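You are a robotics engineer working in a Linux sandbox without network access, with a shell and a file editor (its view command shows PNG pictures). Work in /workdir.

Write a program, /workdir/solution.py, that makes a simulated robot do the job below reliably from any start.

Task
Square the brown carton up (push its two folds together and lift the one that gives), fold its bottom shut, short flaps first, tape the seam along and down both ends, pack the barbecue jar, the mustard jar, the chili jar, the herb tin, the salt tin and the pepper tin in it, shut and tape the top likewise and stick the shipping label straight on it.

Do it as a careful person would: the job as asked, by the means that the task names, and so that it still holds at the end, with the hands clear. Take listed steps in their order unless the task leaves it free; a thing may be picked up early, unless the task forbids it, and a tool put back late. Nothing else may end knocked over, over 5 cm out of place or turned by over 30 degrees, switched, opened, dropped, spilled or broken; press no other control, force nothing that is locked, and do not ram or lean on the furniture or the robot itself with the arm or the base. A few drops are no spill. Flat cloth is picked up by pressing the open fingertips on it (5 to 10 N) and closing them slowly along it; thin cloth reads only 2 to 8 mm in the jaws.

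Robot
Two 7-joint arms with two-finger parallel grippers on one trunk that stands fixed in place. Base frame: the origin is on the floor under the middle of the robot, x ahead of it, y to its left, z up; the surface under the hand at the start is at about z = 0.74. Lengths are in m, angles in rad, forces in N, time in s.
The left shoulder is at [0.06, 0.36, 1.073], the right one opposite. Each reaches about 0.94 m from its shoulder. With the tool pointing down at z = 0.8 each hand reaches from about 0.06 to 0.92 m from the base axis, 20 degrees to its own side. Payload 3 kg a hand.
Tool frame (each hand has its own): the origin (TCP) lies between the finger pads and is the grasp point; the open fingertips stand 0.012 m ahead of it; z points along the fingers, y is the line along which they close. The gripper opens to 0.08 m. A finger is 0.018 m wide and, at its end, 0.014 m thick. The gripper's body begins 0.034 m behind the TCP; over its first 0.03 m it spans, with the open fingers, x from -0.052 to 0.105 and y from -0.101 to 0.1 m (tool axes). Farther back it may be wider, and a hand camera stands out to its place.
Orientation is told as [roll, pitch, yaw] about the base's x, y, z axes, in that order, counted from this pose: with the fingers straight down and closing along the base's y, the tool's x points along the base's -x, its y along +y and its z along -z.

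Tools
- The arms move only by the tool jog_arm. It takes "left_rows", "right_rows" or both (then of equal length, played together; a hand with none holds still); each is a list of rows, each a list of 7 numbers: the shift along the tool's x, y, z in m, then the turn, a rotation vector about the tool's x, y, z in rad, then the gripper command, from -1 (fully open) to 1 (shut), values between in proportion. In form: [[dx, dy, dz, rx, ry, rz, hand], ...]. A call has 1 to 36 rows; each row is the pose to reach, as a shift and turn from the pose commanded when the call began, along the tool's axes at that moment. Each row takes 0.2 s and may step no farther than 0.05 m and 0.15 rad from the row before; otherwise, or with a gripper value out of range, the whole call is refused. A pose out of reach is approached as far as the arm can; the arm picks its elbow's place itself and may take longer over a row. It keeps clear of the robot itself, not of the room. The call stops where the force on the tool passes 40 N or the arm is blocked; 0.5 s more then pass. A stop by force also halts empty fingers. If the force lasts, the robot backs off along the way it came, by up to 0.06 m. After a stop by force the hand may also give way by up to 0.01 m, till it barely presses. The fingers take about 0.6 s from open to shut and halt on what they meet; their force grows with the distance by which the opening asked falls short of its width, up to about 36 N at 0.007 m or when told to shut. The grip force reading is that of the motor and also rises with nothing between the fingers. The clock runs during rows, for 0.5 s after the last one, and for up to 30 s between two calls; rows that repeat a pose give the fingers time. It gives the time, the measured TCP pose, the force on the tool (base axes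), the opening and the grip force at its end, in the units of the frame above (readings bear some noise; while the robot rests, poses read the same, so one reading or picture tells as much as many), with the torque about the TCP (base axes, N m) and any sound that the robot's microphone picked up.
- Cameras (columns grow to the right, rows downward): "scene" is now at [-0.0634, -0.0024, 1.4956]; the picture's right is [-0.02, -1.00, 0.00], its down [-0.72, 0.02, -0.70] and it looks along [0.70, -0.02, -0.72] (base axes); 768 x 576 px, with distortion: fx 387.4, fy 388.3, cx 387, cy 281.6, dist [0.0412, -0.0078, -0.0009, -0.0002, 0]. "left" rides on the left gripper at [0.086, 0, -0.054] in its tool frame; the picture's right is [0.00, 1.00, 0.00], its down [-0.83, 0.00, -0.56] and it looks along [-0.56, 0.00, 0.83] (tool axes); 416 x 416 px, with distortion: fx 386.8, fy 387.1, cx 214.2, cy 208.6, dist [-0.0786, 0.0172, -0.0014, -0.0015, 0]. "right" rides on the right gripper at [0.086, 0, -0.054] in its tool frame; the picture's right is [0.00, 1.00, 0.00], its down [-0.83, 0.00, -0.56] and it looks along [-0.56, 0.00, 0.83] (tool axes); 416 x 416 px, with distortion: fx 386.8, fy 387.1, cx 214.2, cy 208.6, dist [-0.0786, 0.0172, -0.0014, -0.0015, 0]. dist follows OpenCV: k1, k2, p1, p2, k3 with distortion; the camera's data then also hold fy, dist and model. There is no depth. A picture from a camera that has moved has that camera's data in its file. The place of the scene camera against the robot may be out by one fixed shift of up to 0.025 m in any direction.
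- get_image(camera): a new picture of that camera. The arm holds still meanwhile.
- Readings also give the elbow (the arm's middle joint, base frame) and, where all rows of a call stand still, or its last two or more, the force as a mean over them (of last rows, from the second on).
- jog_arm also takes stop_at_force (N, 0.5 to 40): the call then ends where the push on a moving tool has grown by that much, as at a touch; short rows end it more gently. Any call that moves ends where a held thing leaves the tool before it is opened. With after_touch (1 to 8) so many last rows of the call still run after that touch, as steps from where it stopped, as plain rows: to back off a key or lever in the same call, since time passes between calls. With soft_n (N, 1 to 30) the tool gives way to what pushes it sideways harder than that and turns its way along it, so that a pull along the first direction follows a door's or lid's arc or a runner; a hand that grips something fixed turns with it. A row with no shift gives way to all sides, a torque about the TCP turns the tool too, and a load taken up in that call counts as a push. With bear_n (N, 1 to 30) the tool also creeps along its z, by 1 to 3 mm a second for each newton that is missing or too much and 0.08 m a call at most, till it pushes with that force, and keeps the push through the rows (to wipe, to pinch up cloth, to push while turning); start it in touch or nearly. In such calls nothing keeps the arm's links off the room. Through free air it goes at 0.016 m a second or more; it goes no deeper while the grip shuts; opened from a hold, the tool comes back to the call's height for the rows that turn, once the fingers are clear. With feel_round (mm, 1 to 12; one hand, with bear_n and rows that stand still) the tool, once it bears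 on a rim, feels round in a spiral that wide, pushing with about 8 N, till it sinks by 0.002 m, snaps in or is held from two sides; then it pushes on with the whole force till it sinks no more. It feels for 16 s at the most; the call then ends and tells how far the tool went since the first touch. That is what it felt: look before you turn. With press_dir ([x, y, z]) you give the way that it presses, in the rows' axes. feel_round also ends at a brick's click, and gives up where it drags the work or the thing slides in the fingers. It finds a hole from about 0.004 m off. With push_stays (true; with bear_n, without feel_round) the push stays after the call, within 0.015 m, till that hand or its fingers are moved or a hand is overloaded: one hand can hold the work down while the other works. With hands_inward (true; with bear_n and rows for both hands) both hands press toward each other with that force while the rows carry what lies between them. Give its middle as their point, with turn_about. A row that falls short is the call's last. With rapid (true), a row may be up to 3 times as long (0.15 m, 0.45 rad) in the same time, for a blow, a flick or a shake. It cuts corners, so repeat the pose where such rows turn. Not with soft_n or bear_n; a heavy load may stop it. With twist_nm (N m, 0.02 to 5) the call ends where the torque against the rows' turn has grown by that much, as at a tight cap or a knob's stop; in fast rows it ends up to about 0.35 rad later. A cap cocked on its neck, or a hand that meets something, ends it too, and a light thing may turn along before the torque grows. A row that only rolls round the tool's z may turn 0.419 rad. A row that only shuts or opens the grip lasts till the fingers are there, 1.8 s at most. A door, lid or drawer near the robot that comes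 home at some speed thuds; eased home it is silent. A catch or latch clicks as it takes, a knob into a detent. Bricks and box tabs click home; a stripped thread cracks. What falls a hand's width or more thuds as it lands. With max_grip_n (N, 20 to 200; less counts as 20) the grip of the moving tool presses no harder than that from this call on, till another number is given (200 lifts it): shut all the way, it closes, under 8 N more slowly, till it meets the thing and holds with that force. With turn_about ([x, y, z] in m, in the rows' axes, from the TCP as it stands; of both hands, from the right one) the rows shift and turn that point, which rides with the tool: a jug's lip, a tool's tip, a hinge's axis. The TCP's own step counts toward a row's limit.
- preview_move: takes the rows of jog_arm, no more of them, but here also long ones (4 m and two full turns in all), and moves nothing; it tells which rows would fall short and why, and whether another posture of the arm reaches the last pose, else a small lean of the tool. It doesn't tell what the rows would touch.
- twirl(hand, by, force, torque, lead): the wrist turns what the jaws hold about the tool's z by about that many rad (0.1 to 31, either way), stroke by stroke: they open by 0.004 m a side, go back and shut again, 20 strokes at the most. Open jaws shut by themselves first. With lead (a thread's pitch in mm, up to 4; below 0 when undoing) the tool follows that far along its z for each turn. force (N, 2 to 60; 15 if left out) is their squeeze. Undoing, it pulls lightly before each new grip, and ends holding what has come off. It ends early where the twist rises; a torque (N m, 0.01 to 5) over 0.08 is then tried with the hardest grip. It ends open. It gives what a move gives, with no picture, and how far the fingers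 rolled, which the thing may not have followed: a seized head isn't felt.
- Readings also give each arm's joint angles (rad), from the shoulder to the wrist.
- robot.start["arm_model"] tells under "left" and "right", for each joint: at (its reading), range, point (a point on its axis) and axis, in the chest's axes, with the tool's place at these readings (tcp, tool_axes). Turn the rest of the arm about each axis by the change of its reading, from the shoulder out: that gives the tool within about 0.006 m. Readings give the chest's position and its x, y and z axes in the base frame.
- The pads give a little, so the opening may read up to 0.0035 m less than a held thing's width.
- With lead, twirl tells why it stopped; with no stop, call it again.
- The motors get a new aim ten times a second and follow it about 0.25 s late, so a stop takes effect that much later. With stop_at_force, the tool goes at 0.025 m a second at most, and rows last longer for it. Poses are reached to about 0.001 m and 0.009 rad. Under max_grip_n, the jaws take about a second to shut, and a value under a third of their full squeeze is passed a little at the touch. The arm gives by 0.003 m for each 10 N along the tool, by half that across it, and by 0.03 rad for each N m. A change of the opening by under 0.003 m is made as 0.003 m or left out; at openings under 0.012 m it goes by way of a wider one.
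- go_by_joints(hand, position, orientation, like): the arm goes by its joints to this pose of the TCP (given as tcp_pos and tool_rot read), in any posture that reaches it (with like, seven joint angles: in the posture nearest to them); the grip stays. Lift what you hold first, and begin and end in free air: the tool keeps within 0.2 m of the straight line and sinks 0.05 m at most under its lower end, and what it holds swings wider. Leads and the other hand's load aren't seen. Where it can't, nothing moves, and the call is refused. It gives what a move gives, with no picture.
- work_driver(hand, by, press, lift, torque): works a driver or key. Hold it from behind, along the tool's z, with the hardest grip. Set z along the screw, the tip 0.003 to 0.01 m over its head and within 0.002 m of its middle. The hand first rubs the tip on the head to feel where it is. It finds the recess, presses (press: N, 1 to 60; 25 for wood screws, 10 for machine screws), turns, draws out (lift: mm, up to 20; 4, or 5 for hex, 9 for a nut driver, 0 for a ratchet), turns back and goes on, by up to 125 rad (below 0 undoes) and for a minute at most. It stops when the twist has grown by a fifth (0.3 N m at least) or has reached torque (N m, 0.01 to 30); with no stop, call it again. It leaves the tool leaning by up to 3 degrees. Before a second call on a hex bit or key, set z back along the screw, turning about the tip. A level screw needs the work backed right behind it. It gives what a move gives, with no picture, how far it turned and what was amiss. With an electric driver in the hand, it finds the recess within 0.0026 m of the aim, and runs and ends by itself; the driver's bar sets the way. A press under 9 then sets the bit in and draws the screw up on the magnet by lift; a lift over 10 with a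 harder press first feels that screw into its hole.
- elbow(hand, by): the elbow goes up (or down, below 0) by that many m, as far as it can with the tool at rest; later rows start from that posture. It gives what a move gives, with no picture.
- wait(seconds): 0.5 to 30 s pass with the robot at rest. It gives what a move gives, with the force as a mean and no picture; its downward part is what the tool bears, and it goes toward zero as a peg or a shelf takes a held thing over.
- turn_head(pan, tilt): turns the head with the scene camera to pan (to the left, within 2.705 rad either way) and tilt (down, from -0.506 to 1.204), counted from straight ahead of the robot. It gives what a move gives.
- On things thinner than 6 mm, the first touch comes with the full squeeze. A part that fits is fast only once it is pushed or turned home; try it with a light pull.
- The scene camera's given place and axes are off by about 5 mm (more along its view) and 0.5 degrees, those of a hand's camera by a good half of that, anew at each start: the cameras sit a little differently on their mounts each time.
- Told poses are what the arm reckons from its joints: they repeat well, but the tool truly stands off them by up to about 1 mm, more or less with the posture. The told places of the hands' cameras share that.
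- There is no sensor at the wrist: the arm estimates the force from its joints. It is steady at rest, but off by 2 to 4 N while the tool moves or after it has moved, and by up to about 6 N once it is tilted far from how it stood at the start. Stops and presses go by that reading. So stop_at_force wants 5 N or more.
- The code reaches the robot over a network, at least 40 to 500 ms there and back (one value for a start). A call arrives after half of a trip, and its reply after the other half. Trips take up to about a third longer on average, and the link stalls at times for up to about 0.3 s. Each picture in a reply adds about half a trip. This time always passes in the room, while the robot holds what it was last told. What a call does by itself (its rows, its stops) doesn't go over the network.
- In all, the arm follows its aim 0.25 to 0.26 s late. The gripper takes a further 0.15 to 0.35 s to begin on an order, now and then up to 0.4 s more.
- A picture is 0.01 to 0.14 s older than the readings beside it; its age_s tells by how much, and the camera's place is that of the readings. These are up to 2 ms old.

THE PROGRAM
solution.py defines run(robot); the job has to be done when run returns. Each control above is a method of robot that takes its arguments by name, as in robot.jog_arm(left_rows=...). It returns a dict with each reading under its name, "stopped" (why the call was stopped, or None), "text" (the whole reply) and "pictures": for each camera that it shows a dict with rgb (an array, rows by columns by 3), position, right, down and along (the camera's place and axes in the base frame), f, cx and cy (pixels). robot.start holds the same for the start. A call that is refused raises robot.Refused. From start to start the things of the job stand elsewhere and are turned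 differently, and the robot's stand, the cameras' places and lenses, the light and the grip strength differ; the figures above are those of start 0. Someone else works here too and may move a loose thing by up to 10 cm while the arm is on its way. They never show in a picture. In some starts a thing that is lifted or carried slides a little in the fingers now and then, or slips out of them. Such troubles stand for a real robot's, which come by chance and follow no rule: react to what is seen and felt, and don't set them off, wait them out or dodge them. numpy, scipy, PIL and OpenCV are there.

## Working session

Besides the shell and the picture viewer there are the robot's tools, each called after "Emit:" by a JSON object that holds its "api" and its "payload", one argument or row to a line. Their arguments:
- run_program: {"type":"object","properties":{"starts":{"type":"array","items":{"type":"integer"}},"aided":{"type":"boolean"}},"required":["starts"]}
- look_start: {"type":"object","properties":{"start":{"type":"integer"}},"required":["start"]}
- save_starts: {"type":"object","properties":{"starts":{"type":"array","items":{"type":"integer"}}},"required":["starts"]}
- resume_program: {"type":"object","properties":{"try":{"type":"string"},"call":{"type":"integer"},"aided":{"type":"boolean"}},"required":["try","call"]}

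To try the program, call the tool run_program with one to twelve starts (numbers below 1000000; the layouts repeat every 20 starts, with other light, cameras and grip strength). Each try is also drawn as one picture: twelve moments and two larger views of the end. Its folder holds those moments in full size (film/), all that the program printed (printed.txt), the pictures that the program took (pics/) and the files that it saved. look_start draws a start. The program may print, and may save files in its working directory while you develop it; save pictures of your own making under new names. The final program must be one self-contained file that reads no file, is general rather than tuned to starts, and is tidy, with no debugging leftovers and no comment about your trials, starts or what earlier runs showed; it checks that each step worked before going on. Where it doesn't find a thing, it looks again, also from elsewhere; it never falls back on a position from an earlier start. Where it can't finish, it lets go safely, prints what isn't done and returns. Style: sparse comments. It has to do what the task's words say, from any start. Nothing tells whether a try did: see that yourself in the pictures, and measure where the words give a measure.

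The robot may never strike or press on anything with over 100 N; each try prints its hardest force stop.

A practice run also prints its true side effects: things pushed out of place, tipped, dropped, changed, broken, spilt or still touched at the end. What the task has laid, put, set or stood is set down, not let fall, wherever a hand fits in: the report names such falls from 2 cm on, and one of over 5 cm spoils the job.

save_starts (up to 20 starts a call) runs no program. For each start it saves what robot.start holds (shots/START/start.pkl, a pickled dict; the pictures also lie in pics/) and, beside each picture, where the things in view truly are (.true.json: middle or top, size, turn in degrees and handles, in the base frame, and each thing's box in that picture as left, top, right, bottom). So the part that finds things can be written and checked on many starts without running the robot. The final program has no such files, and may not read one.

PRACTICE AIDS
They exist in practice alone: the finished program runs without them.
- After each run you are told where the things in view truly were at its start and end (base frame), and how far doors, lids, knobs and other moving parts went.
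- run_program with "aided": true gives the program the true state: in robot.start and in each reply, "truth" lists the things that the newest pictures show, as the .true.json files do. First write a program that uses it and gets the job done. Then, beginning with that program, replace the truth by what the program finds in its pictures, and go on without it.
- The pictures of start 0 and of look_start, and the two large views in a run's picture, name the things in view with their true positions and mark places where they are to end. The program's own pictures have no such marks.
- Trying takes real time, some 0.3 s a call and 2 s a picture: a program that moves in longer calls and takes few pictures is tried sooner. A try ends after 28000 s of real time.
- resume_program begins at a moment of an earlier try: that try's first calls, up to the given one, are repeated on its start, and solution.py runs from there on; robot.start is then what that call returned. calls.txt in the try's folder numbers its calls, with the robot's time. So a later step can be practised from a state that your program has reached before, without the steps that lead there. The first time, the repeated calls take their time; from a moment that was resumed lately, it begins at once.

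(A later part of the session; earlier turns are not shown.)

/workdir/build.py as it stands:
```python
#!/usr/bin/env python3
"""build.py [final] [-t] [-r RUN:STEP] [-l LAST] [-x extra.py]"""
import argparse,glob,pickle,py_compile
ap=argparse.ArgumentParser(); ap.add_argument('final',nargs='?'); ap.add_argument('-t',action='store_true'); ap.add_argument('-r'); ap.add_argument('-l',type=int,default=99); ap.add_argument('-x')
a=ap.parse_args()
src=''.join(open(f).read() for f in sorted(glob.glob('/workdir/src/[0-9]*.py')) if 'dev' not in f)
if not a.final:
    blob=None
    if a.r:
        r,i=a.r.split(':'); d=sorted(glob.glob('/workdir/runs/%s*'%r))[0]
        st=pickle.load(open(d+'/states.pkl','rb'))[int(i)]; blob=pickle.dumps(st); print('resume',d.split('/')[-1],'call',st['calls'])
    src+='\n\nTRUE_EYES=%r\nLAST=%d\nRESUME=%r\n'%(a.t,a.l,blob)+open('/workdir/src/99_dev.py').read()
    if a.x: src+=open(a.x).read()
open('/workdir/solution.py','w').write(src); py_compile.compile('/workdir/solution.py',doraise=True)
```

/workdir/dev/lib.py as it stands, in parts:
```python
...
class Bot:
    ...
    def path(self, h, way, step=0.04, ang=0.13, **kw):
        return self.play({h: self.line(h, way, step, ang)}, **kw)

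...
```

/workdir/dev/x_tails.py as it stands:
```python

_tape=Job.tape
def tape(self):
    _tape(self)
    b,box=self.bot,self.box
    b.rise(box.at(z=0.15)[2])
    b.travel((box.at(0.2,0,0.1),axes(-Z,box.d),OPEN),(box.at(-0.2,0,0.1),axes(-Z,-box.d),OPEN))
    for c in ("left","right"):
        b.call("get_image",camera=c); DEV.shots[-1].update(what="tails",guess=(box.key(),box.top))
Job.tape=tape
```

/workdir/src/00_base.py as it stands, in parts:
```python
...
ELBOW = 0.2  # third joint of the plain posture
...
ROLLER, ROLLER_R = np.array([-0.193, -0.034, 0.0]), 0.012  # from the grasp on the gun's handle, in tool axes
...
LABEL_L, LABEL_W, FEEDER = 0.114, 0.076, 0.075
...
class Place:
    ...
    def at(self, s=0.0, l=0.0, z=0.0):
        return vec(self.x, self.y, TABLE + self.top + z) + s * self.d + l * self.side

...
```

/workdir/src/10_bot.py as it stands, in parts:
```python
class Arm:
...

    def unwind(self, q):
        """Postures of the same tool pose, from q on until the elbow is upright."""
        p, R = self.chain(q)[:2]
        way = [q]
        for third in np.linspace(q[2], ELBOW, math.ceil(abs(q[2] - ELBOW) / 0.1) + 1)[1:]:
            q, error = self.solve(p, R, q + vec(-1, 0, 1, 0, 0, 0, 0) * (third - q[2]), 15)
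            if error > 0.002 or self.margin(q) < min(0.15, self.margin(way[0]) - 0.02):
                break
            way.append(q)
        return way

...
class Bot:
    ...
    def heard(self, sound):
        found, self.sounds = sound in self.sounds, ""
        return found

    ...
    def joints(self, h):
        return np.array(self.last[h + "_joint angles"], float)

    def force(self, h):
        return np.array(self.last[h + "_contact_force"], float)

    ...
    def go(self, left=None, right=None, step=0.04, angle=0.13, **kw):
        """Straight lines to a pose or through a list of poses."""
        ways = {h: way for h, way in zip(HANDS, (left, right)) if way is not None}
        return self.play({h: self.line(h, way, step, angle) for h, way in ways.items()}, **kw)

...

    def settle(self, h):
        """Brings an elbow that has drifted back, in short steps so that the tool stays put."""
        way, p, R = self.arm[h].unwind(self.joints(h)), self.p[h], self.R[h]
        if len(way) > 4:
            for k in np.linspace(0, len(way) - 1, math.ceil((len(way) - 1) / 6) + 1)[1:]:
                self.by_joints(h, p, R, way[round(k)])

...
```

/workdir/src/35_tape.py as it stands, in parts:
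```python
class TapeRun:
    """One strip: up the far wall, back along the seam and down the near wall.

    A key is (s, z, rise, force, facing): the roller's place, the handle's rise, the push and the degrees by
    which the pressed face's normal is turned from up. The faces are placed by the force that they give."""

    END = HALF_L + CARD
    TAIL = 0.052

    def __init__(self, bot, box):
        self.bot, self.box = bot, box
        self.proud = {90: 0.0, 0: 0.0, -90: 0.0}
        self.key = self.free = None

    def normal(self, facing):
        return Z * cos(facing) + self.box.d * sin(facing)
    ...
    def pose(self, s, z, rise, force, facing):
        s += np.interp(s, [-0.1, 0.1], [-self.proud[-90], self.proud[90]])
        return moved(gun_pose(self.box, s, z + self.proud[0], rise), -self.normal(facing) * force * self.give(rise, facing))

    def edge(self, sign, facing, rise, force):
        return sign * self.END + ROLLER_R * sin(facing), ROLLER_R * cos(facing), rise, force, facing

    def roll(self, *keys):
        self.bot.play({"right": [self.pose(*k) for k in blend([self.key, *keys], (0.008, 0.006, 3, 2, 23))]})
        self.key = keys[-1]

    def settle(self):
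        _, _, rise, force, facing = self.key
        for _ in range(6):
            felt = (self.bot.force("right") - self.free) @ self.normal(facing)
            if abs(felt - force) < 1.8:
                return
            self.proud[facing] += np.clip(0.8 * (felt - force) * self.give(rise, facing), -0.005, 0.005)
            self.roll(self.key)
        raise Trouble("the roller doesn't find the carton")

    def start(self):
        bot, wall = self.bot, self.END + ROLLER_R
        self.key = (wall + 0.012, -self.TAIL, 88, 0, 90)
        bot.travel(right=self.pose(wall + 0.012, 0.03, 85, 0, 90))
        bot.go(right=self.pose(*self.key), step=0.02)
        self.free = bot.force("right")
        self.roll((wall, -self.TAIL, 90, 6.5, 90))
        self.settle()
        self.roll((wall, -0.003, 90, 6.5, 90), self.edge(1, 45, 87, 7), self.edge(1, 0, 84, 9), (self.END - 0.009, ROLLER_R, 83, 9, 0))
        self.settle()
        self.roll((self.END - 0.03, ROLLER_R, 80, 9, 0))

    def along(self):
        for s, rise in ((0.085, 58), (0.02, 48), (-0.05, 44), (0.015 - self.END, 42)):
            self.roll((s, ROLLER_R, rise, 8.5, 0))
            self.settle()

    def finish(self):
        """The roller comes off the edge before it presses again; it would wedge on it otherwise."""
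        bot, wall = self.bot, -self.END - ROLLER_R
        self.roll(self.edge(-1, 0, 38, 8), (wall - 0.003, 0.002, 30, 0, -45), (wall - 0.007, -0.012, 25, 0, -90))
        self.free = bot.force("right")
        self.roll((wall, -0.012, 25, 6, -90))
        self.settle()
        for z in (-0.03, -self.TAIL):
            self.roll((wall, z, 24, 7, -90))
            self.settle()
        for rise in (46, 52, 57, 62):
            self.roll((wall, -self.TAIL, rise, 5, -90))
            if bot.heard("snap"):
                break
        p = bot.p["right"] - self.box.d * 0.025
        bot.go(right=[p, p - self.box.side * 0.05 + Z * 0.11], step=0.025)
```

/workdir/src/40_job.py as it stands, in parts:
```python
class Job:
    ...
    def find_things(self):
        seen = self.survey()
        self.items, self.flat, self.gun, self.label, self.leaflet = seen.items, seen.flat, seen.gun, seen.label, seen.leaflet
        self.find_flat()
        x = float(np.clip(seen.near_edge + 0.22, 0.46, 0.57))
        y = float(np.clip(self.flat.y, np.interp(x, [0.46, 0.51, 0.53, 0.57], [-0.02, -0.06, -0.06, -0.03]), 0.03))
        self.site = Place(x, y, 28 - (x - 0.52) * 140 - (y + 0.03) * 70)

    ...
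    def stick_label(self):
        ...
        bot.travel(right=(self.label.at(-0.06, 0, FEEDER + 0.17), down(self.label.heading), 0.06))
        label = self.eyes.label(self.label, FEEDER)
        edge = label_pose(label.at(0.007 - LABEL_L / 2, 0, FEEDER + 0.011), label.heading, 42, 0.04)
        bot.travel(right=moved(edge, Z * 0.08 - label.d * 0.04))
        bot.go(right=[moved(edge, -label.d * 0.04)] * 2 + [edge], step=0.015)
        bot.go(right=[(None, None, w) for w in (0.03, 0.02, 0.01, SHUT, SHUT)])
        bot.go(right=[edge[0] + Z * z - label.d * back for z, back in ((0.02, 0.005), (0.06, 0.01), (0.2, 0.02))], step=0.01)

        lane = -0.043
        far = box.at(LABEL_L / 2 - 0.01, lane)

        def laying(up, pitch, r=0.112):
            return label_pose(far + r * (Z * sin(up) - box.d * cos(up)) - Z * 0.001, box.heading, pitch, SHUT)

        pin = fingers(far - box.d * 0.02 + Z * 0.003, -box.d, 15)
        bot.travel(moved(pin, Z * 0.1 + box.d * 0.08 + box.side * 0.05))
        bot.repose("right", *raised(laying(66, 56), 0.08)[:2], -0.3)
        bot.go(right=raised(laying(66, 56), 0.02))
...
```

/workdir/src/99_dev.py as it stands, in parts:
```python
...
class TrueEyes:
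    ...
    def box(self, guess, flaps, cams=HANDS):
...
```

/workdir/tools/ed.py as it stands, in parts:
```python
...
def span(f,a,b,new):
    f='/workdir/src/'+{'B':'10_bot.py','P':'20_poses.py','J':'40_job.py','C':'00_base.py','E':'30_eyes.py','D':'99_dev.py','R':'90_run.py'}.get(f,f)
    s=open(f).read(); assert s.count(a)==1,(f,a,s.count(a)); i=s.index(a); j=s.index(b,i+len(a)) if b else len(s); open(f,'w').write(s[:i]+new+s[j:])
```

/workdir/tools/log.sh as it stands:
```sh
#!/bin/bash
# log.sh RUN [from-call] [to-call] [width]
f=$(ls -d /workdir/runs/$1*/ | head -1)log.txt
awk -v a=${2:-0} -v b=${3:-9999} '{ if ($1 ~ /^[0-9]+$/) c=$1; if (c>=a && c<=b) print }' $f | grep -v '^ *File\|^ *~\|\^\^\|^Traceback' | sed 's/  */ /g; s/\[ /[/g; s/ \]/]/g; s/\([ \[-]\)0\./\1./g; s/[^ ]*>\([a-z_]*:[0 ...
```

View /workdir/v/a.png

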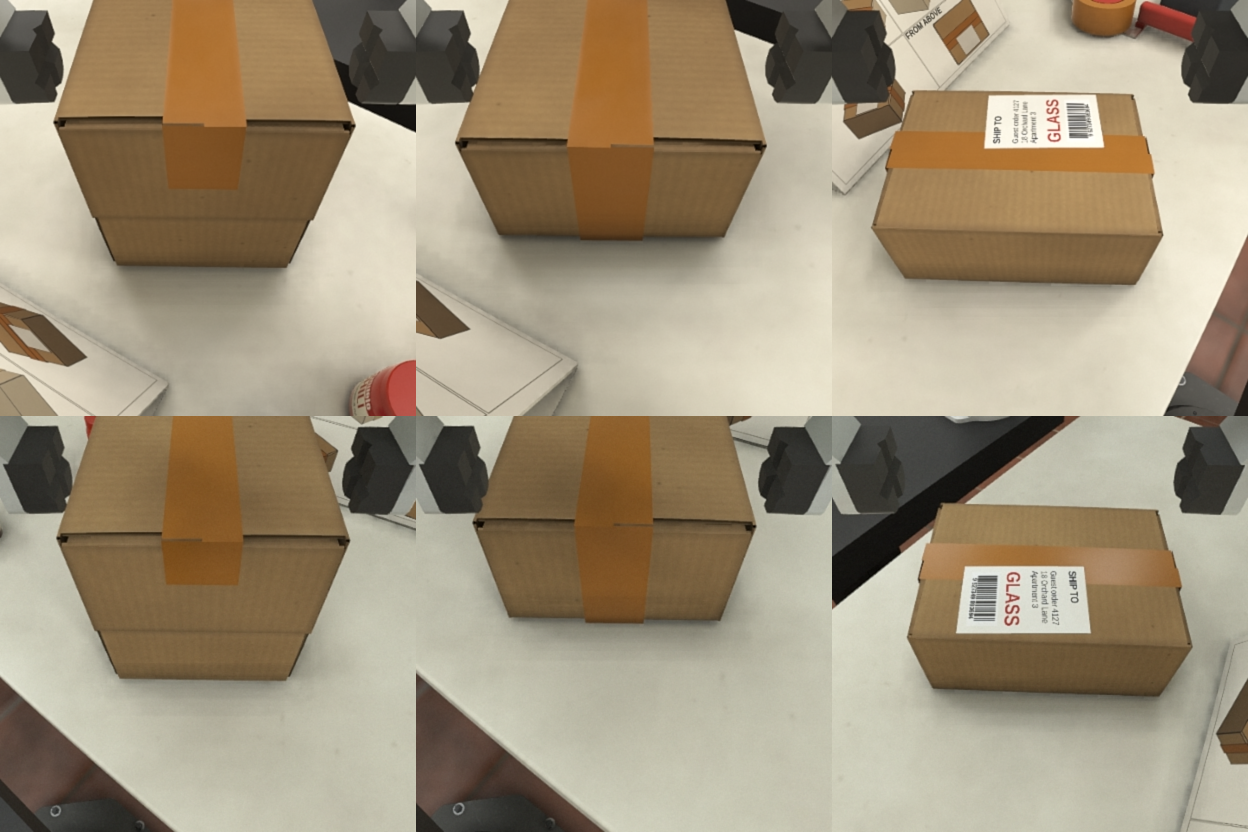

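```bash
cd /workdir && grep '^ *\(173\|186\|187\|188\|441\|459\) ' runs/052_start11/log.txt | sed 's/  */ /g' | cut -c1-420; tools/log.sh 052 487 999 175 | cut -c1-175 | head -44
```

```text
 173 424.2 tape:1151>tape:917 | r [0.586 0.078 1.155] F[ 1 -3 -3] w0.0220 q[0.1 0.6 0.4 1.4 1.2 1.7 1.1]
 186 453.2 tape:1151>tape:920 | r [ 0.272 -0.159 1.089] F[ 1 -2 4] w0.0220 q[-0.3 -0.3 0.3 2.7 1.1 2. -0.3] >> heard: rip
 187 455.9 tape:1151>tape:922 | r [ 0.214 -0.202 1.029] F[ 7 2 -2] w0.0223 q[-0.3 -0.3 0.2 2.9 0.9 2. -0.7] >> the right upper arm leant on something, up to 10 N >> heard: rip
 188 457.3 tape:1151>tape:922 | r [ 0.222 -0.195 1.028] F[-6 -7 -2] w0.0226 q[-0.3 -0.3 0.2 2.9 0.9 2. -0.7] >> the right upper arm leant on something, up to 6 N >> heard: rip
 441 972.5 tape:1151>tape:917 | r [0.586 0.077 1.07 ] F[ 1 -2 -4] w0.0220 q[0.1 0.7 0.3 1.5 1.3 1.7 0.9]
 459 1010.1 tape:1151>tape:922 | r [ 0.207 -0.199 0.94 ] F[ 1 -2 -4] w0.0220 q[-0.2 0.1 0.2 2.9 0.9 1.7 -1. ]
 487 1059.9 find_box:542 | l [.615 .098 .963] F[-1 -1 0] w0.0800 q[-1.6 -1.2 1.6 1.8 1.2 1.4 -2.7] | r [.291 -.137 .963] F[-1 -1 2] w0.0800 q[.3 -.6 .6 2.9 .4 .8 -.2]
 488 1060.9 find_box:543 | l [.615 .131 .964] F[-1 -2 1] w0.0800 q[-1.6 -1.2 1.6 1.9 1.2 1.4 -2.8] | r [.291 -.17 .963] F[-1 -1 2] w0.0800 q[.3 -.7 .5 3. .4 .9 -.2]
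 489 1064.8 find_box:543 | l [.356 .131 1.062] F[1 -2 0] w0.0800 q[-.8 -1.4 1. 2.5 1. 1.7 -1.2] | r [.55 -.17 1.062] F[0 -1 2] w0.0800 q[.2 -.1 .1 2.2 . 1. -1.8]
 490 1067.1 find_box:543 | l [.357 .13 1.061] F[1 -1 0] w0.0800 q[-. -.7 .6 2.6 .4 1.1 -.6]
 491 1069.0 find_box:543 | l [.356 .13 1.062] F[0 -2 1] w0.0800 q[.4 -.5 .2 2.6 .1 1.1 -.4]
 492 1070.0 find_box:543 | l [.356 .113 1.061] F[1 0 0] w0.0800 q[.5 -.5 .2 2.6 .1 1. -.3] | r [.55 -.153 1.062] F[0 -2 2] w0.0800 q[.2 -. .2 2.1 . 1. -1.8]
 box [.453 -.02 36.] [.453 -.02 36.] z .748 tilt 90 btf=90.2 bw=91 fbf=90 ftf=90.3 ltf=90 lw=89 rtf=90
 495 1072.4 stick_label:933 | r [.55 -.187 1.062] F[0 0 3] w0.0800 q[.2 -.1 .1 2.2 . 1. -1.9]
 496 1076.7 stick_label:933 | r [.379 -.564 .983] F[0 -1 1] w0.0600 q[-.5 -.4 -.1 2.7 -.1 .8 -.4]
 497 1078.3 stick_label:933 | r [.378 -.564 .985] F[0 -1 2] w0.0600 q[-.8 -.4 .2 2.7 .1 .8 -.5]
 498 1079.4 stick_label:933 | r [.378 -.564 .985] F[0 0 2] w0.0600 q[-.8 -.4 .2 2.7 .1 .8 -.5]
 500 1083.5 stick_label:936 | r [.348 -.558 .906] F[0 1 5] w0.0400 q[-.5 -.3 -.1 2.9 2.3 .4 -1.1]
 501 1084.5 stick_label:936 | r [.348 -.559 .906] F[0 0 5] w0.0400 q[-.5 -.3 -.1 2.9 2.3 .4 -1.1]
 502 1087.5 stick_label:937 | r [.388 -.566 .827] F[-1 1 5] w0.0400 q[-.5 .1 -.1 2.8 2.5 .6 -1.4]
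 503 1089.8 stick_label:938 | r [.388 -.566 .83] F[-2 0 15] w0.0038 q[-.5 .1 -.1 2.8 2.5 .6 -1.4]
 504 1095.3 stick_label:939 | r [.368 -.562 1.026] F[0 0 4] w0.0003 q[-.3 -.7 -.1 3. 1.4 .1 -.1]
 505 1098.6 stick_label:948 | l [.537 .05 .959] F[0 -2 1] w0.0000 q[.5 .3 .1 2. .3 1. -2.2]
 506 1099.7 stick_label:948 | l [.539 .05 .959] F[0 -3 1] w0.0000 q[.5 .3 .1 2. .3 1. -2.2]
 507 1103.6 stick_label:949 | r [.48 -.054 1.026] F[0 -1 4] w0.0003 q[.8 -.2 -.2 2.6 -.2 .1 1.7]
 508 1104.9 stick_label:950 | r [.479 -.054 .967] F[-1 -1 3] w0.0003 q[.8 -. -.2 2.7 -.2 -.1 1.8]
 509 1108.6 stick_label:951 | r [.437 -.085 .891] F[1 -1 3] w0.0003 q[.9 .1 -.3 2.8 -.1 -.4 1.7]
 510 1110.3 stick_label:952 | l [.503 -.038 .874] F[-1 -2 2] w0.0000 q[.6 .4 .1 2. .3 .8 -2.]
 511 1112.0 stick_label:953 | l [.503 -.037 .86] F[-2 -1 6] w0.0000 q[.6 .5 .1 2. .3 .8 -2.]
 512 1113.6 stick_label:954 | l [.503 -.038 .86] F[-3 0 11] w0.0000 q[.6 .5 .1 2. .3 .8 -2.]
 513 1115.3 stick_label:955 | r [.436 -.084 .891] F[-1 -1 4] w0.0122 q[.9 .1 -.3 2.8 -.1 -.4 1.7]
 514 1118.0 stick_label:956 | r [.416 -.1 .891] F[0 0 2] w0.0122 q[.9 .1 -.3 2.9 -.1 -.4 1.6]
 515 1119.7 stick_label:957 | r [.45 -.198 .991] F[0 0 3] w0.0122 q[.9 -.4 -.7 2.9 -.5 . 1.6]
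 516 1121.4 park_right:967 | r [.449 -.337 .99] F[-1 0 3] w0.0122 q[.7 -.7 -1. 3. -.6 .2 1.2]
 517 1124.1 park_right:967 | r [.349 -.45 1.1] F[0 -2 2] w0.0122 q[.6 -1.1 -.7 2.7 -.6 1.5 .3]
 518 1126.1 park_right:967 | r [.35 -.45 1.1] F[0 -1 2] w0.0122 q[. -.8 -.3 2.7 -.2 1.3 -.1]
 519 1128.3 park_right:967 | r [.35 -.45 1.1] F[0 -1 2] w0.0122 q[-.5 -.8 .2 2.7 .2 1.3 -.4]
 520 1129.4 park_right:967 | r [.35 -.45 1.099] F[0 -1 2] w0.0122 q[-.5 -.8 .2 2.7 .2 1.3 -.4]
 521 1137.5 stick_label:963 | l [.452 -.073 .864] F[0 -1 1] w0.0249 q[.8 .4 .1 2.1 -. .6 -1.6]
 522 1141.2 stick_label:963 | l [.432 -.088 .864] F[0 -2 0] w0.0249 q[.8 .4 . 2.1 -. .6 -1.6]
 523 1142.6 find_box:542 | l [.432 -.088 .959] F[0 -2 0] w0.0249 q[.8 .2 .1 2.1 -. .8 -1.6]
 524 1146.9 find_box:543 | l [.355 .13 1.056] F[1 -2 1] w0.0800 q[.6 -.5 . 2.6 . 1. -.3] | r [.55 -.169 1.061] F[0 0 2] w0.0795 q[. -.1 .3 2.2 . 1. -1.8]
 525 1148.0 find_box:543 | l [.356 .113 1.062] F[0 -2 1] w0.0800 q[.7 -.5 . 2.6 . 1. -.3] | r [.55 -.154 1.062] F[-1 0 1] w0.0795 q[. -. .3 2.1 . 1. -1.8]
 box [.453 -.02 36.] [.453 -.02 36.] z .748 tilt 90 btf=90.2 bw=91 fbf=90 ftf=90.1 ltf=89.9 lw=89 rtf=89.9
```

```bash
cd /workdir && python3 - <<'E'
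import sys; sys.path.insert(0,'tools'); from ed import *
T='35_tape.py'
sub(T,"TAIL = 0.052","TAIL = 0.046")
sub(T,"    def settle(self):\n","    def settle(self, slack=1.8):\n")
sub(T,"if abs(felt - force) < 1.8:","if abs(felt - force) < slack:")
span(T,"        bot.go(right=self.pose(*self.key), step=0.02)","    def along(self):",'''        bot.settle("right", 0.0, 1)  # turns the shoulder out of the handle's way
        bot.go(right=self.pose(*self.key), step=0.02)
        self.free = bot.force("right")
        self.roll((wall, -self.TAIL, 90, 5, 90))
        self.settle(2.8)
        self.roll((wall, -0.002, 90, 5, 90), (wall - 0.01, ROLLER_R + 0.002, 88, 0, 45), (self.END - 0.009, ROLLER_R + 0.002, 84, 0, 0))
        self.free = np.r_[self.free[:2], min(self.free[2], bot.force("right")[2])]
        self.roll((self.END - 0.009, ROLLER_R, 84, 7, 0))
        self.settle()
        self.roll((self.END - 0.03, ROLLER_R, 80, 7, 0))
        self.settle()

''')
sub(T,"self.roll((s, ROLLER_R, rise, 8.5, 0))","self.roll((s, ROLLER_R, rise, 7, 0))")
sub(T,"self.roll(self.edge(-1, 0, 38, 8), (wall","self.roll((-self.END, ROLLER_R, 38, 7, 0), (wall")
span(T,"    def edge(self,","    def roll(","")
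sub(T,"        for rise in (46, 52, 57, 62):\n","        bot.heard(\"snap\")\n        for rise in (46, 52, 57, 62):\n")
sub('B',"    def unwind(self, q):\n        \"\"\"Postures of the same tool pose, from q on until the elbow is upright.\"\"\"","    def unwind(self, q, elbow=ELBOW):\n        \"\"\"Postures of the same tool pose, from q on until the third joint is at elbow.\"\"\"")
sub('B',"np.linspace(q[2], ELBOW, math.ceil(abs(q[2] - ELBOW) / 0.1) + 1)","np.linspace(q[2], elbow, math.ceil(abs(q[2] - elbow) / 0.1) + 1)")
sub('B',"    def settle(self, h):","    def settle(self, h, elbow=ELBOW, slack=4):")
sub('B',"self.arm[h].unwind(self.joints(h)), self.p[h], self.R[h]\n        if len(way) > 4:","self.arm[h].unwind(self.joints(h), elbow), self.p[h], self.R[h]\n        if len(way) > slack:")
sub('J',"x = float(np.clip(seen.near_edge + 0.22, 0.46, 0.57))","x = float(np.clip(min(max(seen.near_edge + 0.22, 0.5), self.leaflet.x - 0.225), 0.46, 0.57))")
sub('J',"far = box.at(LABEL_L / 2 - 0.01, lane)","far = box.at(LABEL_L / 2 + 0.008, lane)")
sub('J',"lane = -0.043","lane = -0.040")
E
./build.py -t -x dev/x_tails.py
```

```text
(no output)
```

Emit:
{"api": "run_program", "payload": {
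  "starts": [0,4,6,9],
  "aided": true
}}

```text
start 0: the program ran to its end; ended at 844 s after 417 calls; force stops 1, the hardest at 40 N; side effects: none; picture: runs/053_start0/film.png
truly, at the start (base frame, m): brown carton middle [0.512, 0.084, 0.742], turned -61.0 degrees; barbecue jar middle [0.465, 0.264, 0.777], turned 22.0 degrees; brown carton inside top [0.473, 0.062, 0.828], turned -61.0 degrees; mustard jar middle [0.435, 0.365, 0.777], turned 168.0 degrees; chili jar middle [0.551, 0.35, 0.777], turned -133.0 degrees; herb tin middle [0.716, 0.383, 0.769], turned 56.0 degrees; salt tin middle [0.562, 0.464, 0.769], turned 70.0 degrees; pepper tin middle [0.732, 0.114, 0.769], turned 121.0 degrees; shipping label middle [0.65, -0.486, 0.815], turned -91.0 degrees; brown carton back bottom flap middle [0.511, -0.11, 0.752], turned to 0.0 degrees (shut 90.0, open 0.0); brown carton left wall middle [0.496, 0.115, 0.749], turned to 2.0 degrees (shut 90.0, open 0.0); brown carton back wall middle [0.594, -0.065, 0.752], turned to 178.0 degrees (shut 90.0, open 0.0); brown carton left top flap middle [0.575, 0.158, 0.749], turned to 0.0 degrees (shut 90.0, open 0.0); brown carton left bottom flap middle [0.417, 0.072, 0.749], turned to 0.0 degrees (shut 90.0, open 0.0); red tape gun middle [0.575, -0.31, 0.769], turned 0.0 degrees; brown carton back top flap middle [0.676, -0.021, 0.752], turned to 0.0 degrees (shut 90.0, open 0.0)
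truly, at the end (base frame, m): brown carton middle [0.522, 0.085, 0.792], turned 21.0 degrees; shipping label middle [0.65, -0.486, 0.815], turned -91.0 degrees; brown carton front top flap middle [0.537, 0.044, 0.843], turned to 90.3 degrees (shut 90.0, open 0.0); red tape gun middle [0.521, -0.388, 0.767], turned 51.0 degrees; brown carton right top flap middle [0.626, 0.031, 0.839], turned to 90.0 degrees (shut 90.0, open 0.0); brown carton left top flap middle [0.478, -0.024, 0.839], turned to 90.0 degrees (shut 90.0, open 0.0); brown carton back top flap middle [0.567, -0.037, 0.843], turned to 90.2 degrees (shut 90.0, open 0.0); brown carton right wall middle [0.666, 0.046, 0.792], turned to 89.9 degrees (shut 90.0, open 0.0); brown carton left wall middle [0.438, -0.039, 0.792], turned to 89.9 degrees (shut 90.0, open 0.0); brown carton back wall middle [0.583, -0.078, 0.792], turned to 90.1 degrees (shut 90.0, open 0.0); label feeder middle [0.676, -0.487, 0.777], turned -91.0 degrees; leaflet middle [0.908, 0.057, 0.873], turned -82.0 degrees
truly, parts that move: brown carton back bottom flap turns from 90 (shut) to 0 (open) degrees: 0 at the start, -109.4 to 90.3 on the way, 90 at the end; brown carton left wall turns from 90 (shut) to 0 (open) degrees: 2 at the start, 2 to 132 on the way, 89.9 at the end; brown carton back wall turns from 90 (shut) to 0 (open) degrees: 178 at the start, 48 to 178 on the way, 90.1 at the end; brown carton left top flap turns from 90 (shut) to 0 (open) degrees: 0 at the start, -121.5 to 101.6 on the way, 90 at the end; brown carton left bottom flap turns from 90 (shut) to 0 (open) degrees: 0 at the start, -0.1 to 109.5 on the way, 89.8 at the end; brown carton back top flap turns from 90 (shut) to 0 (open) degrees: 0 at the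 start, -110.3 to 90.3 on the way, 90.2 at the end; brown carton front bottom flap turns from 90 (shut) to 0 (open) degrees: 0 at the start, -110.7 to 90.3 on the way, 90 at the end; brown carton right bottom flap turns from 90 (shut) to 0 (open) degrees: -0 at the start, -0 to 108.4 on the way, 89.7 at the end
tape False
tape {90: 0.0, 0: np.float64(0.001936074152686133), -90: np.float64(0.0007686812279261938)} (-0.1357, -0.046, 52, 5, -90)
tape False
tape {90: 0.0, 0: np.float64(0.004485228607163325), -90: 0.0} (-0.1357, -0.046, 46, 5, -90)
FAILED in tape the top Trouble('a move fell short (stopped in row 13 (right hand): the held thing left the tool; the commanded pose is now the measured one)')

start 4: the program ran to its end; ended at 911 s after 463 calls; force stops 0; side effects: none; picture: runs/053_start4/film.png
truly, at the start (base frame, m): brown carton middle [0.585, 0.035, 0.742], turned -90.0 degrees; barbecue jar middle [0.671, 0.405, 0.777], turned -100.0 degrees; brown carton inside top [0.54, 0.035, 0.828], turned -90.0 degrees; mustard jar middle [0.768, 0.135, 0.777], turned 111.0 degrees; chili jar middle [0.772, -0.035, 0.777], turned 102.0 degrees; herb tin middle [0.582, 0.281, 0.769], turned 166.0 degrees; salt tin middle [0.483, 0.392, 0.769], turned 5.0 degrees; pepper tin middle [0.716, 0.299, 0.769], turned 125.0 degrees; shipping label middle [0.66, -0.51, 0.815], turned -90.0 degrees; brown carton back wall middle [0.585, -0.135, 0.752], turned to 178.0 degrees (shut 90.0, open 0.0); brown carton back bottom flap middle [0.491, -0.135, 0.752], turned to 0.0 degrees (shut 90.0, open 0.0); brown carton back top flap middle [0.679, -0.135, 0.752], turned to 0.0 degrees (shut 90.0, open 0.0); brown carton right bottom flap middle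 [0.495, -0.17, 0.745], turned to -0.0 degrees (shut 90.0, open 0.0); red tape gun middle [0.584, -0.361, 0.769], turned 10.0 degrees; brown carton left wall middle [0.585, 0.07, 0.749], turned to 2.0 degrees (shut 90.0, open 0.0); brown carton front bottom flap middle [0.491, 0.035, 0.742], turned to 0.0 degrees (shut 90.0, open 0.0)
truly, at the end (base frame, m): brown carton middle [0.527, 0.045, 0.792], turned 21.0 degrees; shipping label middle [0.574, -0.074, 0.845], turned -69.0 degrees; brown carton back top flap middle [0.574, -0.077, 0.843], turned to 90.2 degrees (shut 90.0, open 0.0); brown carton front top flap middle [0.542, 0.004, 0.843], turned to 90.2 degrees (shut 90.0, open 0.0); brown carton back wall middle [0.59, -0.117, 0.792], turned to 90.1 degrees (shut 90.0, open 0.0); brown carton left top flap middle [0.485, -0.065, 0.839], turned to 89.9 degrees (shut 90.0, open 0.0); brown carton right top flap middle [0.632, -0.008, 0.839], turned to 89.9 degrees (shut 90.0, open 0.0); red tape gun middle [0.588, -0.361, 0.769], turned 9.0 degrees; brown carton left wall middle [0.445, -0.081, 0.792], turned to 89.9 degrees (shut 90.0, open 0.0); brown carton right wall middle [0.672, 0.008, 0.792], turned to 89.9 degrees (shut 90.0, open 0.0); label feeder middle [0.686, -0.51, 0.777], turned -90.0 degrees; leaflet middle [0.964, -0.05, 0.873], turned -90.0 degrees
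truly, parts that move: brown carton back wall turns from 90 (shut) to 0 (open) degrees: 178 at the start, 47.3 to 178 on the way, 90.1 at the end; brown carton back bottom flap turns from 90 (shut) to 0 (open) degrees: 0 at the start, -109.5 to 90.3 on the way, 90 at the end; brown carton back top flap turns from 90 (shut) to 0 (open) degrees: 0 at the start, -110.3 to 90.3 on the way, 90.2 at the end; brown carton right bottom flap turns from 90 (shut) to 0 (open) degrees: -0 at the start, -0.3 to 107.9 on the way, 89.7 at the end; brown carton left wall turns from 90 (shut) to 0 (open) degrees: 2 at the start, 2 to 132.7 on the way, 89.9 at the end; brown carton front bottom flap turns from 90 (shut) to 0 (open) degrees: 0 at the start, -109.2 to 90.3 on the way, 90 at the end; brown carton right wall turns from 90 (shut) to 0 (open) degrees: 2 at the start, 2 to 89.9 on the way, 89.9 at the end; brown carton right top flap turns from 90 (shut) to 0 (open) degrees: -0 at the start, -118.2 to 101.5 on the way, 89.9 at the end
herb tin: missed the herb tin
tape False
tape {90: 0.0, 0: np.float64(-1.0718670153269955e-05), -90: 0.0} (-0.1357, -0.046, 46, 5, -90)
tape False
tape {90: 0.0, 0: np.float64(0.0030175247547927497), -90: 0.0} (-0.1357, -0.046, 46, 5, -90)
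END stick the label on

start 6: the program ran to its end; ended at 1035 s after 498 calls; force stops 0; side effects: none; picture: runs/053_start6/film.png
truly, at the start (base frame, m): brown carton middle [0.677, 0.0, 0.742], turned -98.0 degrees; barbecue jar middle [0.647, 0.296, 0.777], turned -136.0 degrees; brown carton inside top [0.633, 0.006, 0.828], turned -98.0 degrees; mustard jar middle [0.597, 0.207, 0.777], turned -13.0 degrees; chili jar middle [0.825, 0.217, 0.777], turned 161.0 degrees; herb tin middle [0.637, 0.394, 0.769], turned -154.0 degrees; salt tin middle [0.496, 0.239, 0.769], turned -9.0 degrees; pepper tin middle [0.733, 0.369, 0.769], turned -159.0 degrees; shipping label middle [0.583, -0.546, 0.815], turned -60.0 degrees; brown carton back bottom flap middle [0.559, -0.155, 0.752], turned to 0.0 degrees (shut 90.0, open 0.0); brown carton right bottom flap middle [0.558, -0.19, 0.745], turned to -0.0 degrees (shut 90.0, open 0.0); brown carton front bottom flap middle [0.584, 0.013, 0.742], turned to 0.0 degrees (shut 90.0, open 0.0); brown carton left bottom flap middle [0.593, 0.048, 0.749], turned to 0.0 degrees (shut 90.0, open 0.0); brown carton back wall middle [0.652, -0.168, 0.752], turned to 178.0 degrees (shut 90.0, open 0.0); brown carton left wall middle [0.682, 0.034, 0.749], turned to 2.0 degrees (shut 90.0, open 0.0); brown carton back top flap middle [0.745, -0.182, 0.752], turned to 0.0 degrees (shut 90.0, open 0.0)
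truly, at the end (base frame, m): brown carton middle [0.536, 0.05, 0.792], turned 22.0 degrees; shipping label middle [0.589, -0.065, 0.845], turned -67.0 degrees; brown carton back top flap middle [0.585, -0.071, 0.843], turned to 90.2 degrees (shut 90.0, open 0.0); brown carton front top flap middle [0.552, 0.01, 0.843], turned to 90.2 degrees (shut 90.0, open 0.0); brown carton back wall middle [0.601, -0.111, 0.792], turned to 90.2 degrees (shut 90.0, open 0.0); brown carton right top flap middle [0.642, -0.002, 0.839], turned to 89.9 degrees (shut 90.0, open 0.0); brown carton left top flap middle [0.496, -0.06, 0.839], turned to 89.9 degrees (shut 90.0, open 0.0); brown carton right wall middle [0.682, 0.014, 0.792], turned to 89.8 degrees (shut 90.0, open 0.0); brown carton left wall middle [0.456, -0.076, 0.792], turned to 89.8 degrees (shut 90.0, open 0.0); red tape gun middle [0.654, -0.373, 0.769], turned 0.0 degrees; leaflet middle [0.963, -0.058, 0.873], turned -104.0 degrees; label feeder middle [0.606, -0.533, 0.777], turned -60.0 degrees
truly, parts that move: brown carton back bottom flap turns from 90 (shut) to 0 (open) degrees: 0 at the start, -109.8 to 90.3 on the way, 90 at the end; brown carton right bottom flap turns from 90 (shut) to 0 (open) degrees: -0 at the start, -0 to 108.4 on the way, 89.7 at the end; brown carton front bottom flap turns from 90 (shut) to 0 (open) degrees: 0 at the start, -109.6 to 90.3 on the way, 90 at the end; brown carton left bottom flap turns from 90 (shut) to 0 (open) degrees: 0 at the start, 0 to 107.6 on the way, 89.8 at the end; brown carton back wall turns from 90 (shut) to 0 (open) degrees: 178 at the start, 47.2 to 178 on the way, 90.2 at the end; brown carton left wall turns from 90 (shut) to 0 (open) degrees: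 2 at the start, 2 to 132.8 on the way, 89.8 at the end; brown carton back top flap turns from 90 (shut) to 0 (open) degrees: 0 at the start, -109.5 to 90.3 on the way, 90.2 at the end; brown carton right wall turns from 90 (shut) to 0 (open) degrees: 2 at the start, 2 to 89.9 on the way, 89.8 at the end
mustard jar: a move fell short (stopped in row 4 (left hand): the held thing left the tool; the commanded pose is now the measured one)
tape False
tape {90: 0.0, 0: np.float64(0.002323646183613236), -90: np.float64(0.0017307205519413826)} (-0.1357, -0.046, 52, 5, -90)
chili jar: a move fell short (stopped in row 4 (left hand): the held thing left the tool; the commanded pose is now the measured one)
tape False
tape {90: 0.0, 0: np.float64(0.003374436284929525), -90: np.float64(0.0031262850490592934)} (-0.1357, -0.046, 46, 5, -90)
END stick the label on

start 9: the program ran to its end; ended at 1035 s after 499 calls; force stops 0; side effects: none; picture: runs/053_start9/film.png
truly, at the start (base frame, m): barbecue jar middle [0.346, 0.117, 0.777], turned -92.0 degrees; brown carton inside top [0.416, -0.066, 0.828], turned -102.0 degrees; mustard jar middle [0.543, 0.105, 0.777], turned -172.0 degrees; chili jar middle [0.432, 0.271, 0.777], turned -162.0 degrees; herb tin middle [0.453, 0.141, 0.769], turned 4.0 degrees; salt tin middle [0.535, 0.269, 0.769], turned 177.0 degrees; pepper tin middle [0.612, 0.3, 0.769], turned 110.0 degrees; shipping label middle [0.446, -0.664, 0.815], turned -80.0 degrees; leaflet middle [0.826, -0.122, 0.873], turned -84.0 degrees; brown carton front top flap middle [0.551, -0.096, 0.742], turned to 0.0 degrees (shut 90.0, open 0.0); brown carton left top flap middle [0.555, -0.061, 0.749], turned to 0.0 degrees (shut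 90.0, open 0.0); brown carton back top flap middle [0.515, -0.262, 0.752], turned to 0.0 degrees (shut 90.0, open 0.0); brown carton left wall middle [0.467, -0.042, 0.749], turned to 2.0 degrees (shut 90.0, open 0.0); brown carton back wall middle [0.424, -0.242, 0.752], turned to 178.0 degrees (shut 90.0, open 0.0); brown carton left bottom flap middle [0.379, -0.023, 0.749], turned to 0.0 degrees (shut 90.0, open 0.0); brown carton front bottom flap middle [0.368, -0.056, 0.742], turned to 0.0 degrees (shut 90.0, open 0.0)
truly, at the end (base frame, m): brown carton middle [0.427, 0.025, 0.792], turned 34.0 degrees; shipping label middle [0.501, -0.08, 0.845], turned -56.0 degrees; brown carton front top flap middle [0.451, -0.011, 0.843], turned to 90.2 degrees (shut 90.0, open 0.0); brown carton back top flap middle [0.5, -0.083, 0.843], turned to 90.2 degrees (shut 90.0, open 0.0); brown carton back wall middle [0.525, -0.119, 0.792], turned to 90.2 degrees (shut 90.0, open 0.0); brown carton right top flap middle [0.541, -0.003, 0.839], turned to 89.9 degrees (shut 90.0, open 0.0); brown carton left top flap middle [0.411, -0.091, 0.839], turned to 89.9 degrees (shut 90.0, open 0.0); brown carton right wall middle [0.577, 0.021, 0.792], turned to 89.8 degrees (shut 90.0, open 0.0); brown carton left wall middle [0.375, -0.116, 0.792], turned to 89.8 degrees (shut 90.0, open 0.0); leaflet middle [0.826, -0.122, 0.873], turned -84.0 degrees; red tape gun middle [0.542, -0.446, 0.769], turned 4.0 degrees
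truly, parts that move: brown carton front top flap turns from 90 (shut) to 0 (open) degrees: 0 at the start, -111.7 to 90.3 on the way, 90.2 at the end; brown carton left top flap turns from 90 (shut) to 0 (open) degrees: 0 at the start, -121.7 to 101.3 on the way, 89.9 at the end; brown carton back top flap turns from 90 (shut) to 0 (open) degrees: 0 at the start, -110 to 90.3 on the way, 90.2 at the end; brown carton left wall turns from 90 (shut) to 0 (open) degrees: 2 at the start, 2 to 132.6 on the way, 89.8 at the end; brown carton back wall turns from 90 (shut) to 0 (open) degrees: 178 at the start, 47.4 to 178 on the way, 90.2 at the end; brown carton left bottom flap turns from 90 (shut) to 0 (open) degrees: 0 at the start, 0 to 109.3 on the way, 89.7 at the end; brown carton front bottom flap turns from 90 (shut) to 0 (open) degrees: 0 at the start, -110.5 to 90.3 on the way, 90 at the end; brown carton back bottom flap turns from 90 (shut) to 0 (open) degrees: 0 at the start, -110.4 to 90.3 on the way, 90 at the end
tape False
tape {90: 0.0, 0: np.float64(0.0032770967767104054), -90: np.float64(-0.00043977321882355787)} (-0.1357, -0.046, 46, 5, -90)
tape False
tape {90: 0.0, 0: np.float64(0.004769635902736926), -90: 0.0} (-0.1357, -0.046, 46, 5, -90)
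END stick the label on
```

```bash
cd /workdir && tools/log.sh 053_start0 402 999 210 | sed 's/q\[[^]]*\]//' | head -22; echo; grep -n -B7 -A3 'left the tool' runs/053_start6/log.txt | sed 's/^[0-9]*[-:]//; s/  */ /g; s/\[ /[/g; s/ \]/]/g; s/\([ \[-]\)0\./\1./g; s/q\[[^]]*\]//; s/[^ ]*>\([a-z_]*:[0-9]*\) /\1 /' | cut -c1-130; grep -A9 'item herb' runs/053_start4/log.txt | head -14 | sed 's/  */ /g; s/q\[[^]]*\]//; s/[^ ]*>\([a-z_]*:[0-9]*\) /\1 /' | cut -c1-130
```

```text
 402 820.7 tape:922 | r [.473 -.026 1.022] F[-4 0 0] w0.0220  >> heard: rip, rip
 403 823.1 tape:922 | r [.397 -.053 1.014] F[-1 0 -1] w0.0220  >> heard: rip, rip
 404 825.4 tape:922 | r [.336 -.075 1.01] F[-2 -1 1] w0.0220  >> heard: rip, rip
 405 826.3 tape:922 | r [.336 -.075 1.01] F[-1 0 0] w0.0220 
 406 828.9 tape:924 | r [.267 -.1 .949] F[-3 -1 -4] w0.0220 
 407 830.2 tape:924 | r [.277 -.096 .949] F[-9 -4 -6] w0.0225  >> heard: rip
 408 831.7 tape:924 | r [.276 -.096 .928] F[-11 -3 -6] w0.0225  >> heard: rip
 409 832.9 tape:924 | r [.276 -.096 .912] F[-9 -4 -4] w0.0225  >> heard: rip, snap, rip
 410 835.2 tape:924 | r [.328 -.079 .965] F[-7 -3 -7] w0.0225  >> heard: snap, rip, snap
 411 837.0 tape:924 | r [.322 -.134 1.075] F[-3 -1 -8] w0.0225 
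 412 838.3 tape:926 | l [.511 .113 .951] F[0 -1 -2] w0.0745 
 413 839.4 return_gun:883 | r [.322 -.187 1.075] F[-2 0 -7] w0.0225 
 414 842.9 return_gun:883 | r [.522 -.329 .944] F[-1 1 -2] w0.0000  >> heard: thud >> stopped in row 13 (right hand): the held thing left the tool; the commanded pose is now the measure
 step()
 _tape(self)
 self.return_gun()
 bot.travel(right=(self.gun.at(z=self.box.top + .1), down(self.gun.heading)))
 self.play({h: self.swing(h, end[h] if end else p, R, w) for h, (p, R, w) in goals.items()})
 raise Trouble("a move fell short (%s)" % (reply["stopped"] or "out of reach"))
<run_path>.Trouble: a move fell short (stopped in row 13 (right hand): the held thing left the tool; the commanded pose is now the measured one)

 btf=90.2 bw=90.1 ftf=90.3 ltf=90 lw=89.9 rtf=90 rw=89.9

 33 52.1 set_down:629 | l [.529 .369 .96] F[-1 -1 0] w0.0575 
 34 53.7 pick:613 | l [.597 .206 .96] F[-1 1 0] w0.0755 
 35 54.6 pick:613 | l [.597 .207 .959] F[-1 0 0] w0.0755 
 item mustard jar [.597 .207] [.597, .207, .777] 0 
 37 56.6 pick:616 | l [.597 .208 .839] F[1 1 2] w0.0755 
 38 58.5 pick:617 | l [.597 .208 .809] F[0 0 2] w0.0755 
 39 61.0 pick:618 | l [.596 .208 .809] F[0 0 1] w0.0500 
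 40 62.5 set_aside:640 | l [.597 .208 .899] F[0 0 -1] w0.0000  >> stopped in row 4 (left hand): the held thing left the tool; the 
 41 63.7 persist:661 | l [.597 .208 .96] F[1 0 -1] w0.0000 
 42 65.2 pick:613 | l [.597 .207 .96] F[1 0 -1] w0.0763 
 43 66.1 pick:613 | l [.597 .207 .96] F[1 0 -1] w0.0763 
-
=== 10 pack the chili jar (after call 283)
 284 602.8 pick:613 | l [.826 .218 .959] F[1 0 0] w0.0762 
 285 603.8 pick:613 | l [.824 .216 .96] F[1 0 0] w0.0762 
 item chili jar [.825 .217] [.825, .217, .777] 0 
 287 605.9 pick:616 | l [.825 .215 .839] F[1 2 1] w0.0762 
 288 607.8 pick:617 | l [.825 .215 .809] F[2 0 2] w0.0762 
 289 609.9 pick:618 | l [.825 .215 .81] F[2 1 2] w0.0500 
 290 611.5 pack:669 | l [.824 .216 .943] F[2 0 0] w0.0060  >> stopped in row 4 (left hand): the held thing left the tool; the comm
 291 612.4 persist:661 | l [.824 .216 .96] F[0 1 0] w0.0000 
 292 613.9 pick:613 | l [.825 .217 .96] F[0 0 1] w0.0765 
 293 614.9 pick:613 | l [.825 .217 .96] F[0 0 1] w0.0765 
 item herb tin [0.582 0.281] [0.582, 0.281, 0.769] 0 
 23 29.7 pick:616 | l [0.582 0.281 0.822] F[0 2 1] w0.0759 
 24 31.5 pick:617 | l [0.582 0.282 0.792] F[-1 -1 1] w0.0759 
 25 33.3 pick:618 | l [0.582 0.282 0.792] F[-1 -1 1] w0.0000 
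 26 34.9 persist:661 | l [0.582 0.282 0.96 ] F[ 0 -1 0] w0.0000 
 27 36.4 pick:613 | l [0.582 0.282 0.96 ] F[ 0 -1 0] w0.0762 
 28 37.1 pick:613 | l [0.582 0.281 0.96 ] F[0 0 0] w0.0762 
 item herb tin [0.582 0.281] [0.55, 0.195, 0.769] 0 
 30 38.9 pick:616 | l [0.549 0.195 0.822] F[-2 0 1] w0.0762 
 31 40.7 pick:617 | l [0.549 0.195 0.792] F[-1 -1 1] w0.0762 
 32 42.3 pick:618 | l [0.549 0.195 0.792] F[-1 -1 1] w0.0486 
 33 45.3 set_aside:640 | l [0.579 0.38 0.883] F[-1 -1 -2] w0.0486 
 34 46.5 set_down:626 | l [0.58 0.38 0.811] F[-1 0 1] w0.0486 
 35 48.2 set_down:627 | l [0.58 0.38 0.792] F[-1 0 0] w0.0486  >> stopped in row 1 (left hand): the force on the tool changed by a
```

```bash
cd /workdir && for s in 0 4 6 9; do echo "-- $s"; grep -h '>>' runs/053_start$s/log.txt | grep -v 'changed by as much\|>> heard: [a-z, ]*$' | sed 's/  */ /g; s/|[^>]*>>/>>/; s/[^ ]*>\([a-z_]*:[0-9]*\) /\1 /' | cut -c1-200; done; grep -h 'heard' runs/053_start*/log.txt | sed 's/.*heard://' | tr ',' '\n' | sort | uniq -c
```

```text
-- 0
 31 44.9 set_down:627 >> stopped in row 1 (left hand): the force on the tool passed its limit at 40 N (the readings are from after the stop); the commanded pose is now the measured one
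 414 842.9 return_gun:883 >> heard: thud >> stopped in row 13 (right hand): the held thing left the tool; the commanded pose is now the measured one
-- 4
-- 6
 40 62.5 set_aside:640 >> stopped in row 4 (left hand): the held thing left the tool; the commanded pose is now the measured one
 290 611.5 pack:669 >> stopped in row 4 (left hand): the held thing left the tool; the commanded pose is now the measured one
-- 9
    104  rip
     13  snap
      1  thud  >> stopped in row 13 (right hand): the held thing left the tool; the commanded pose is now the measured one
```

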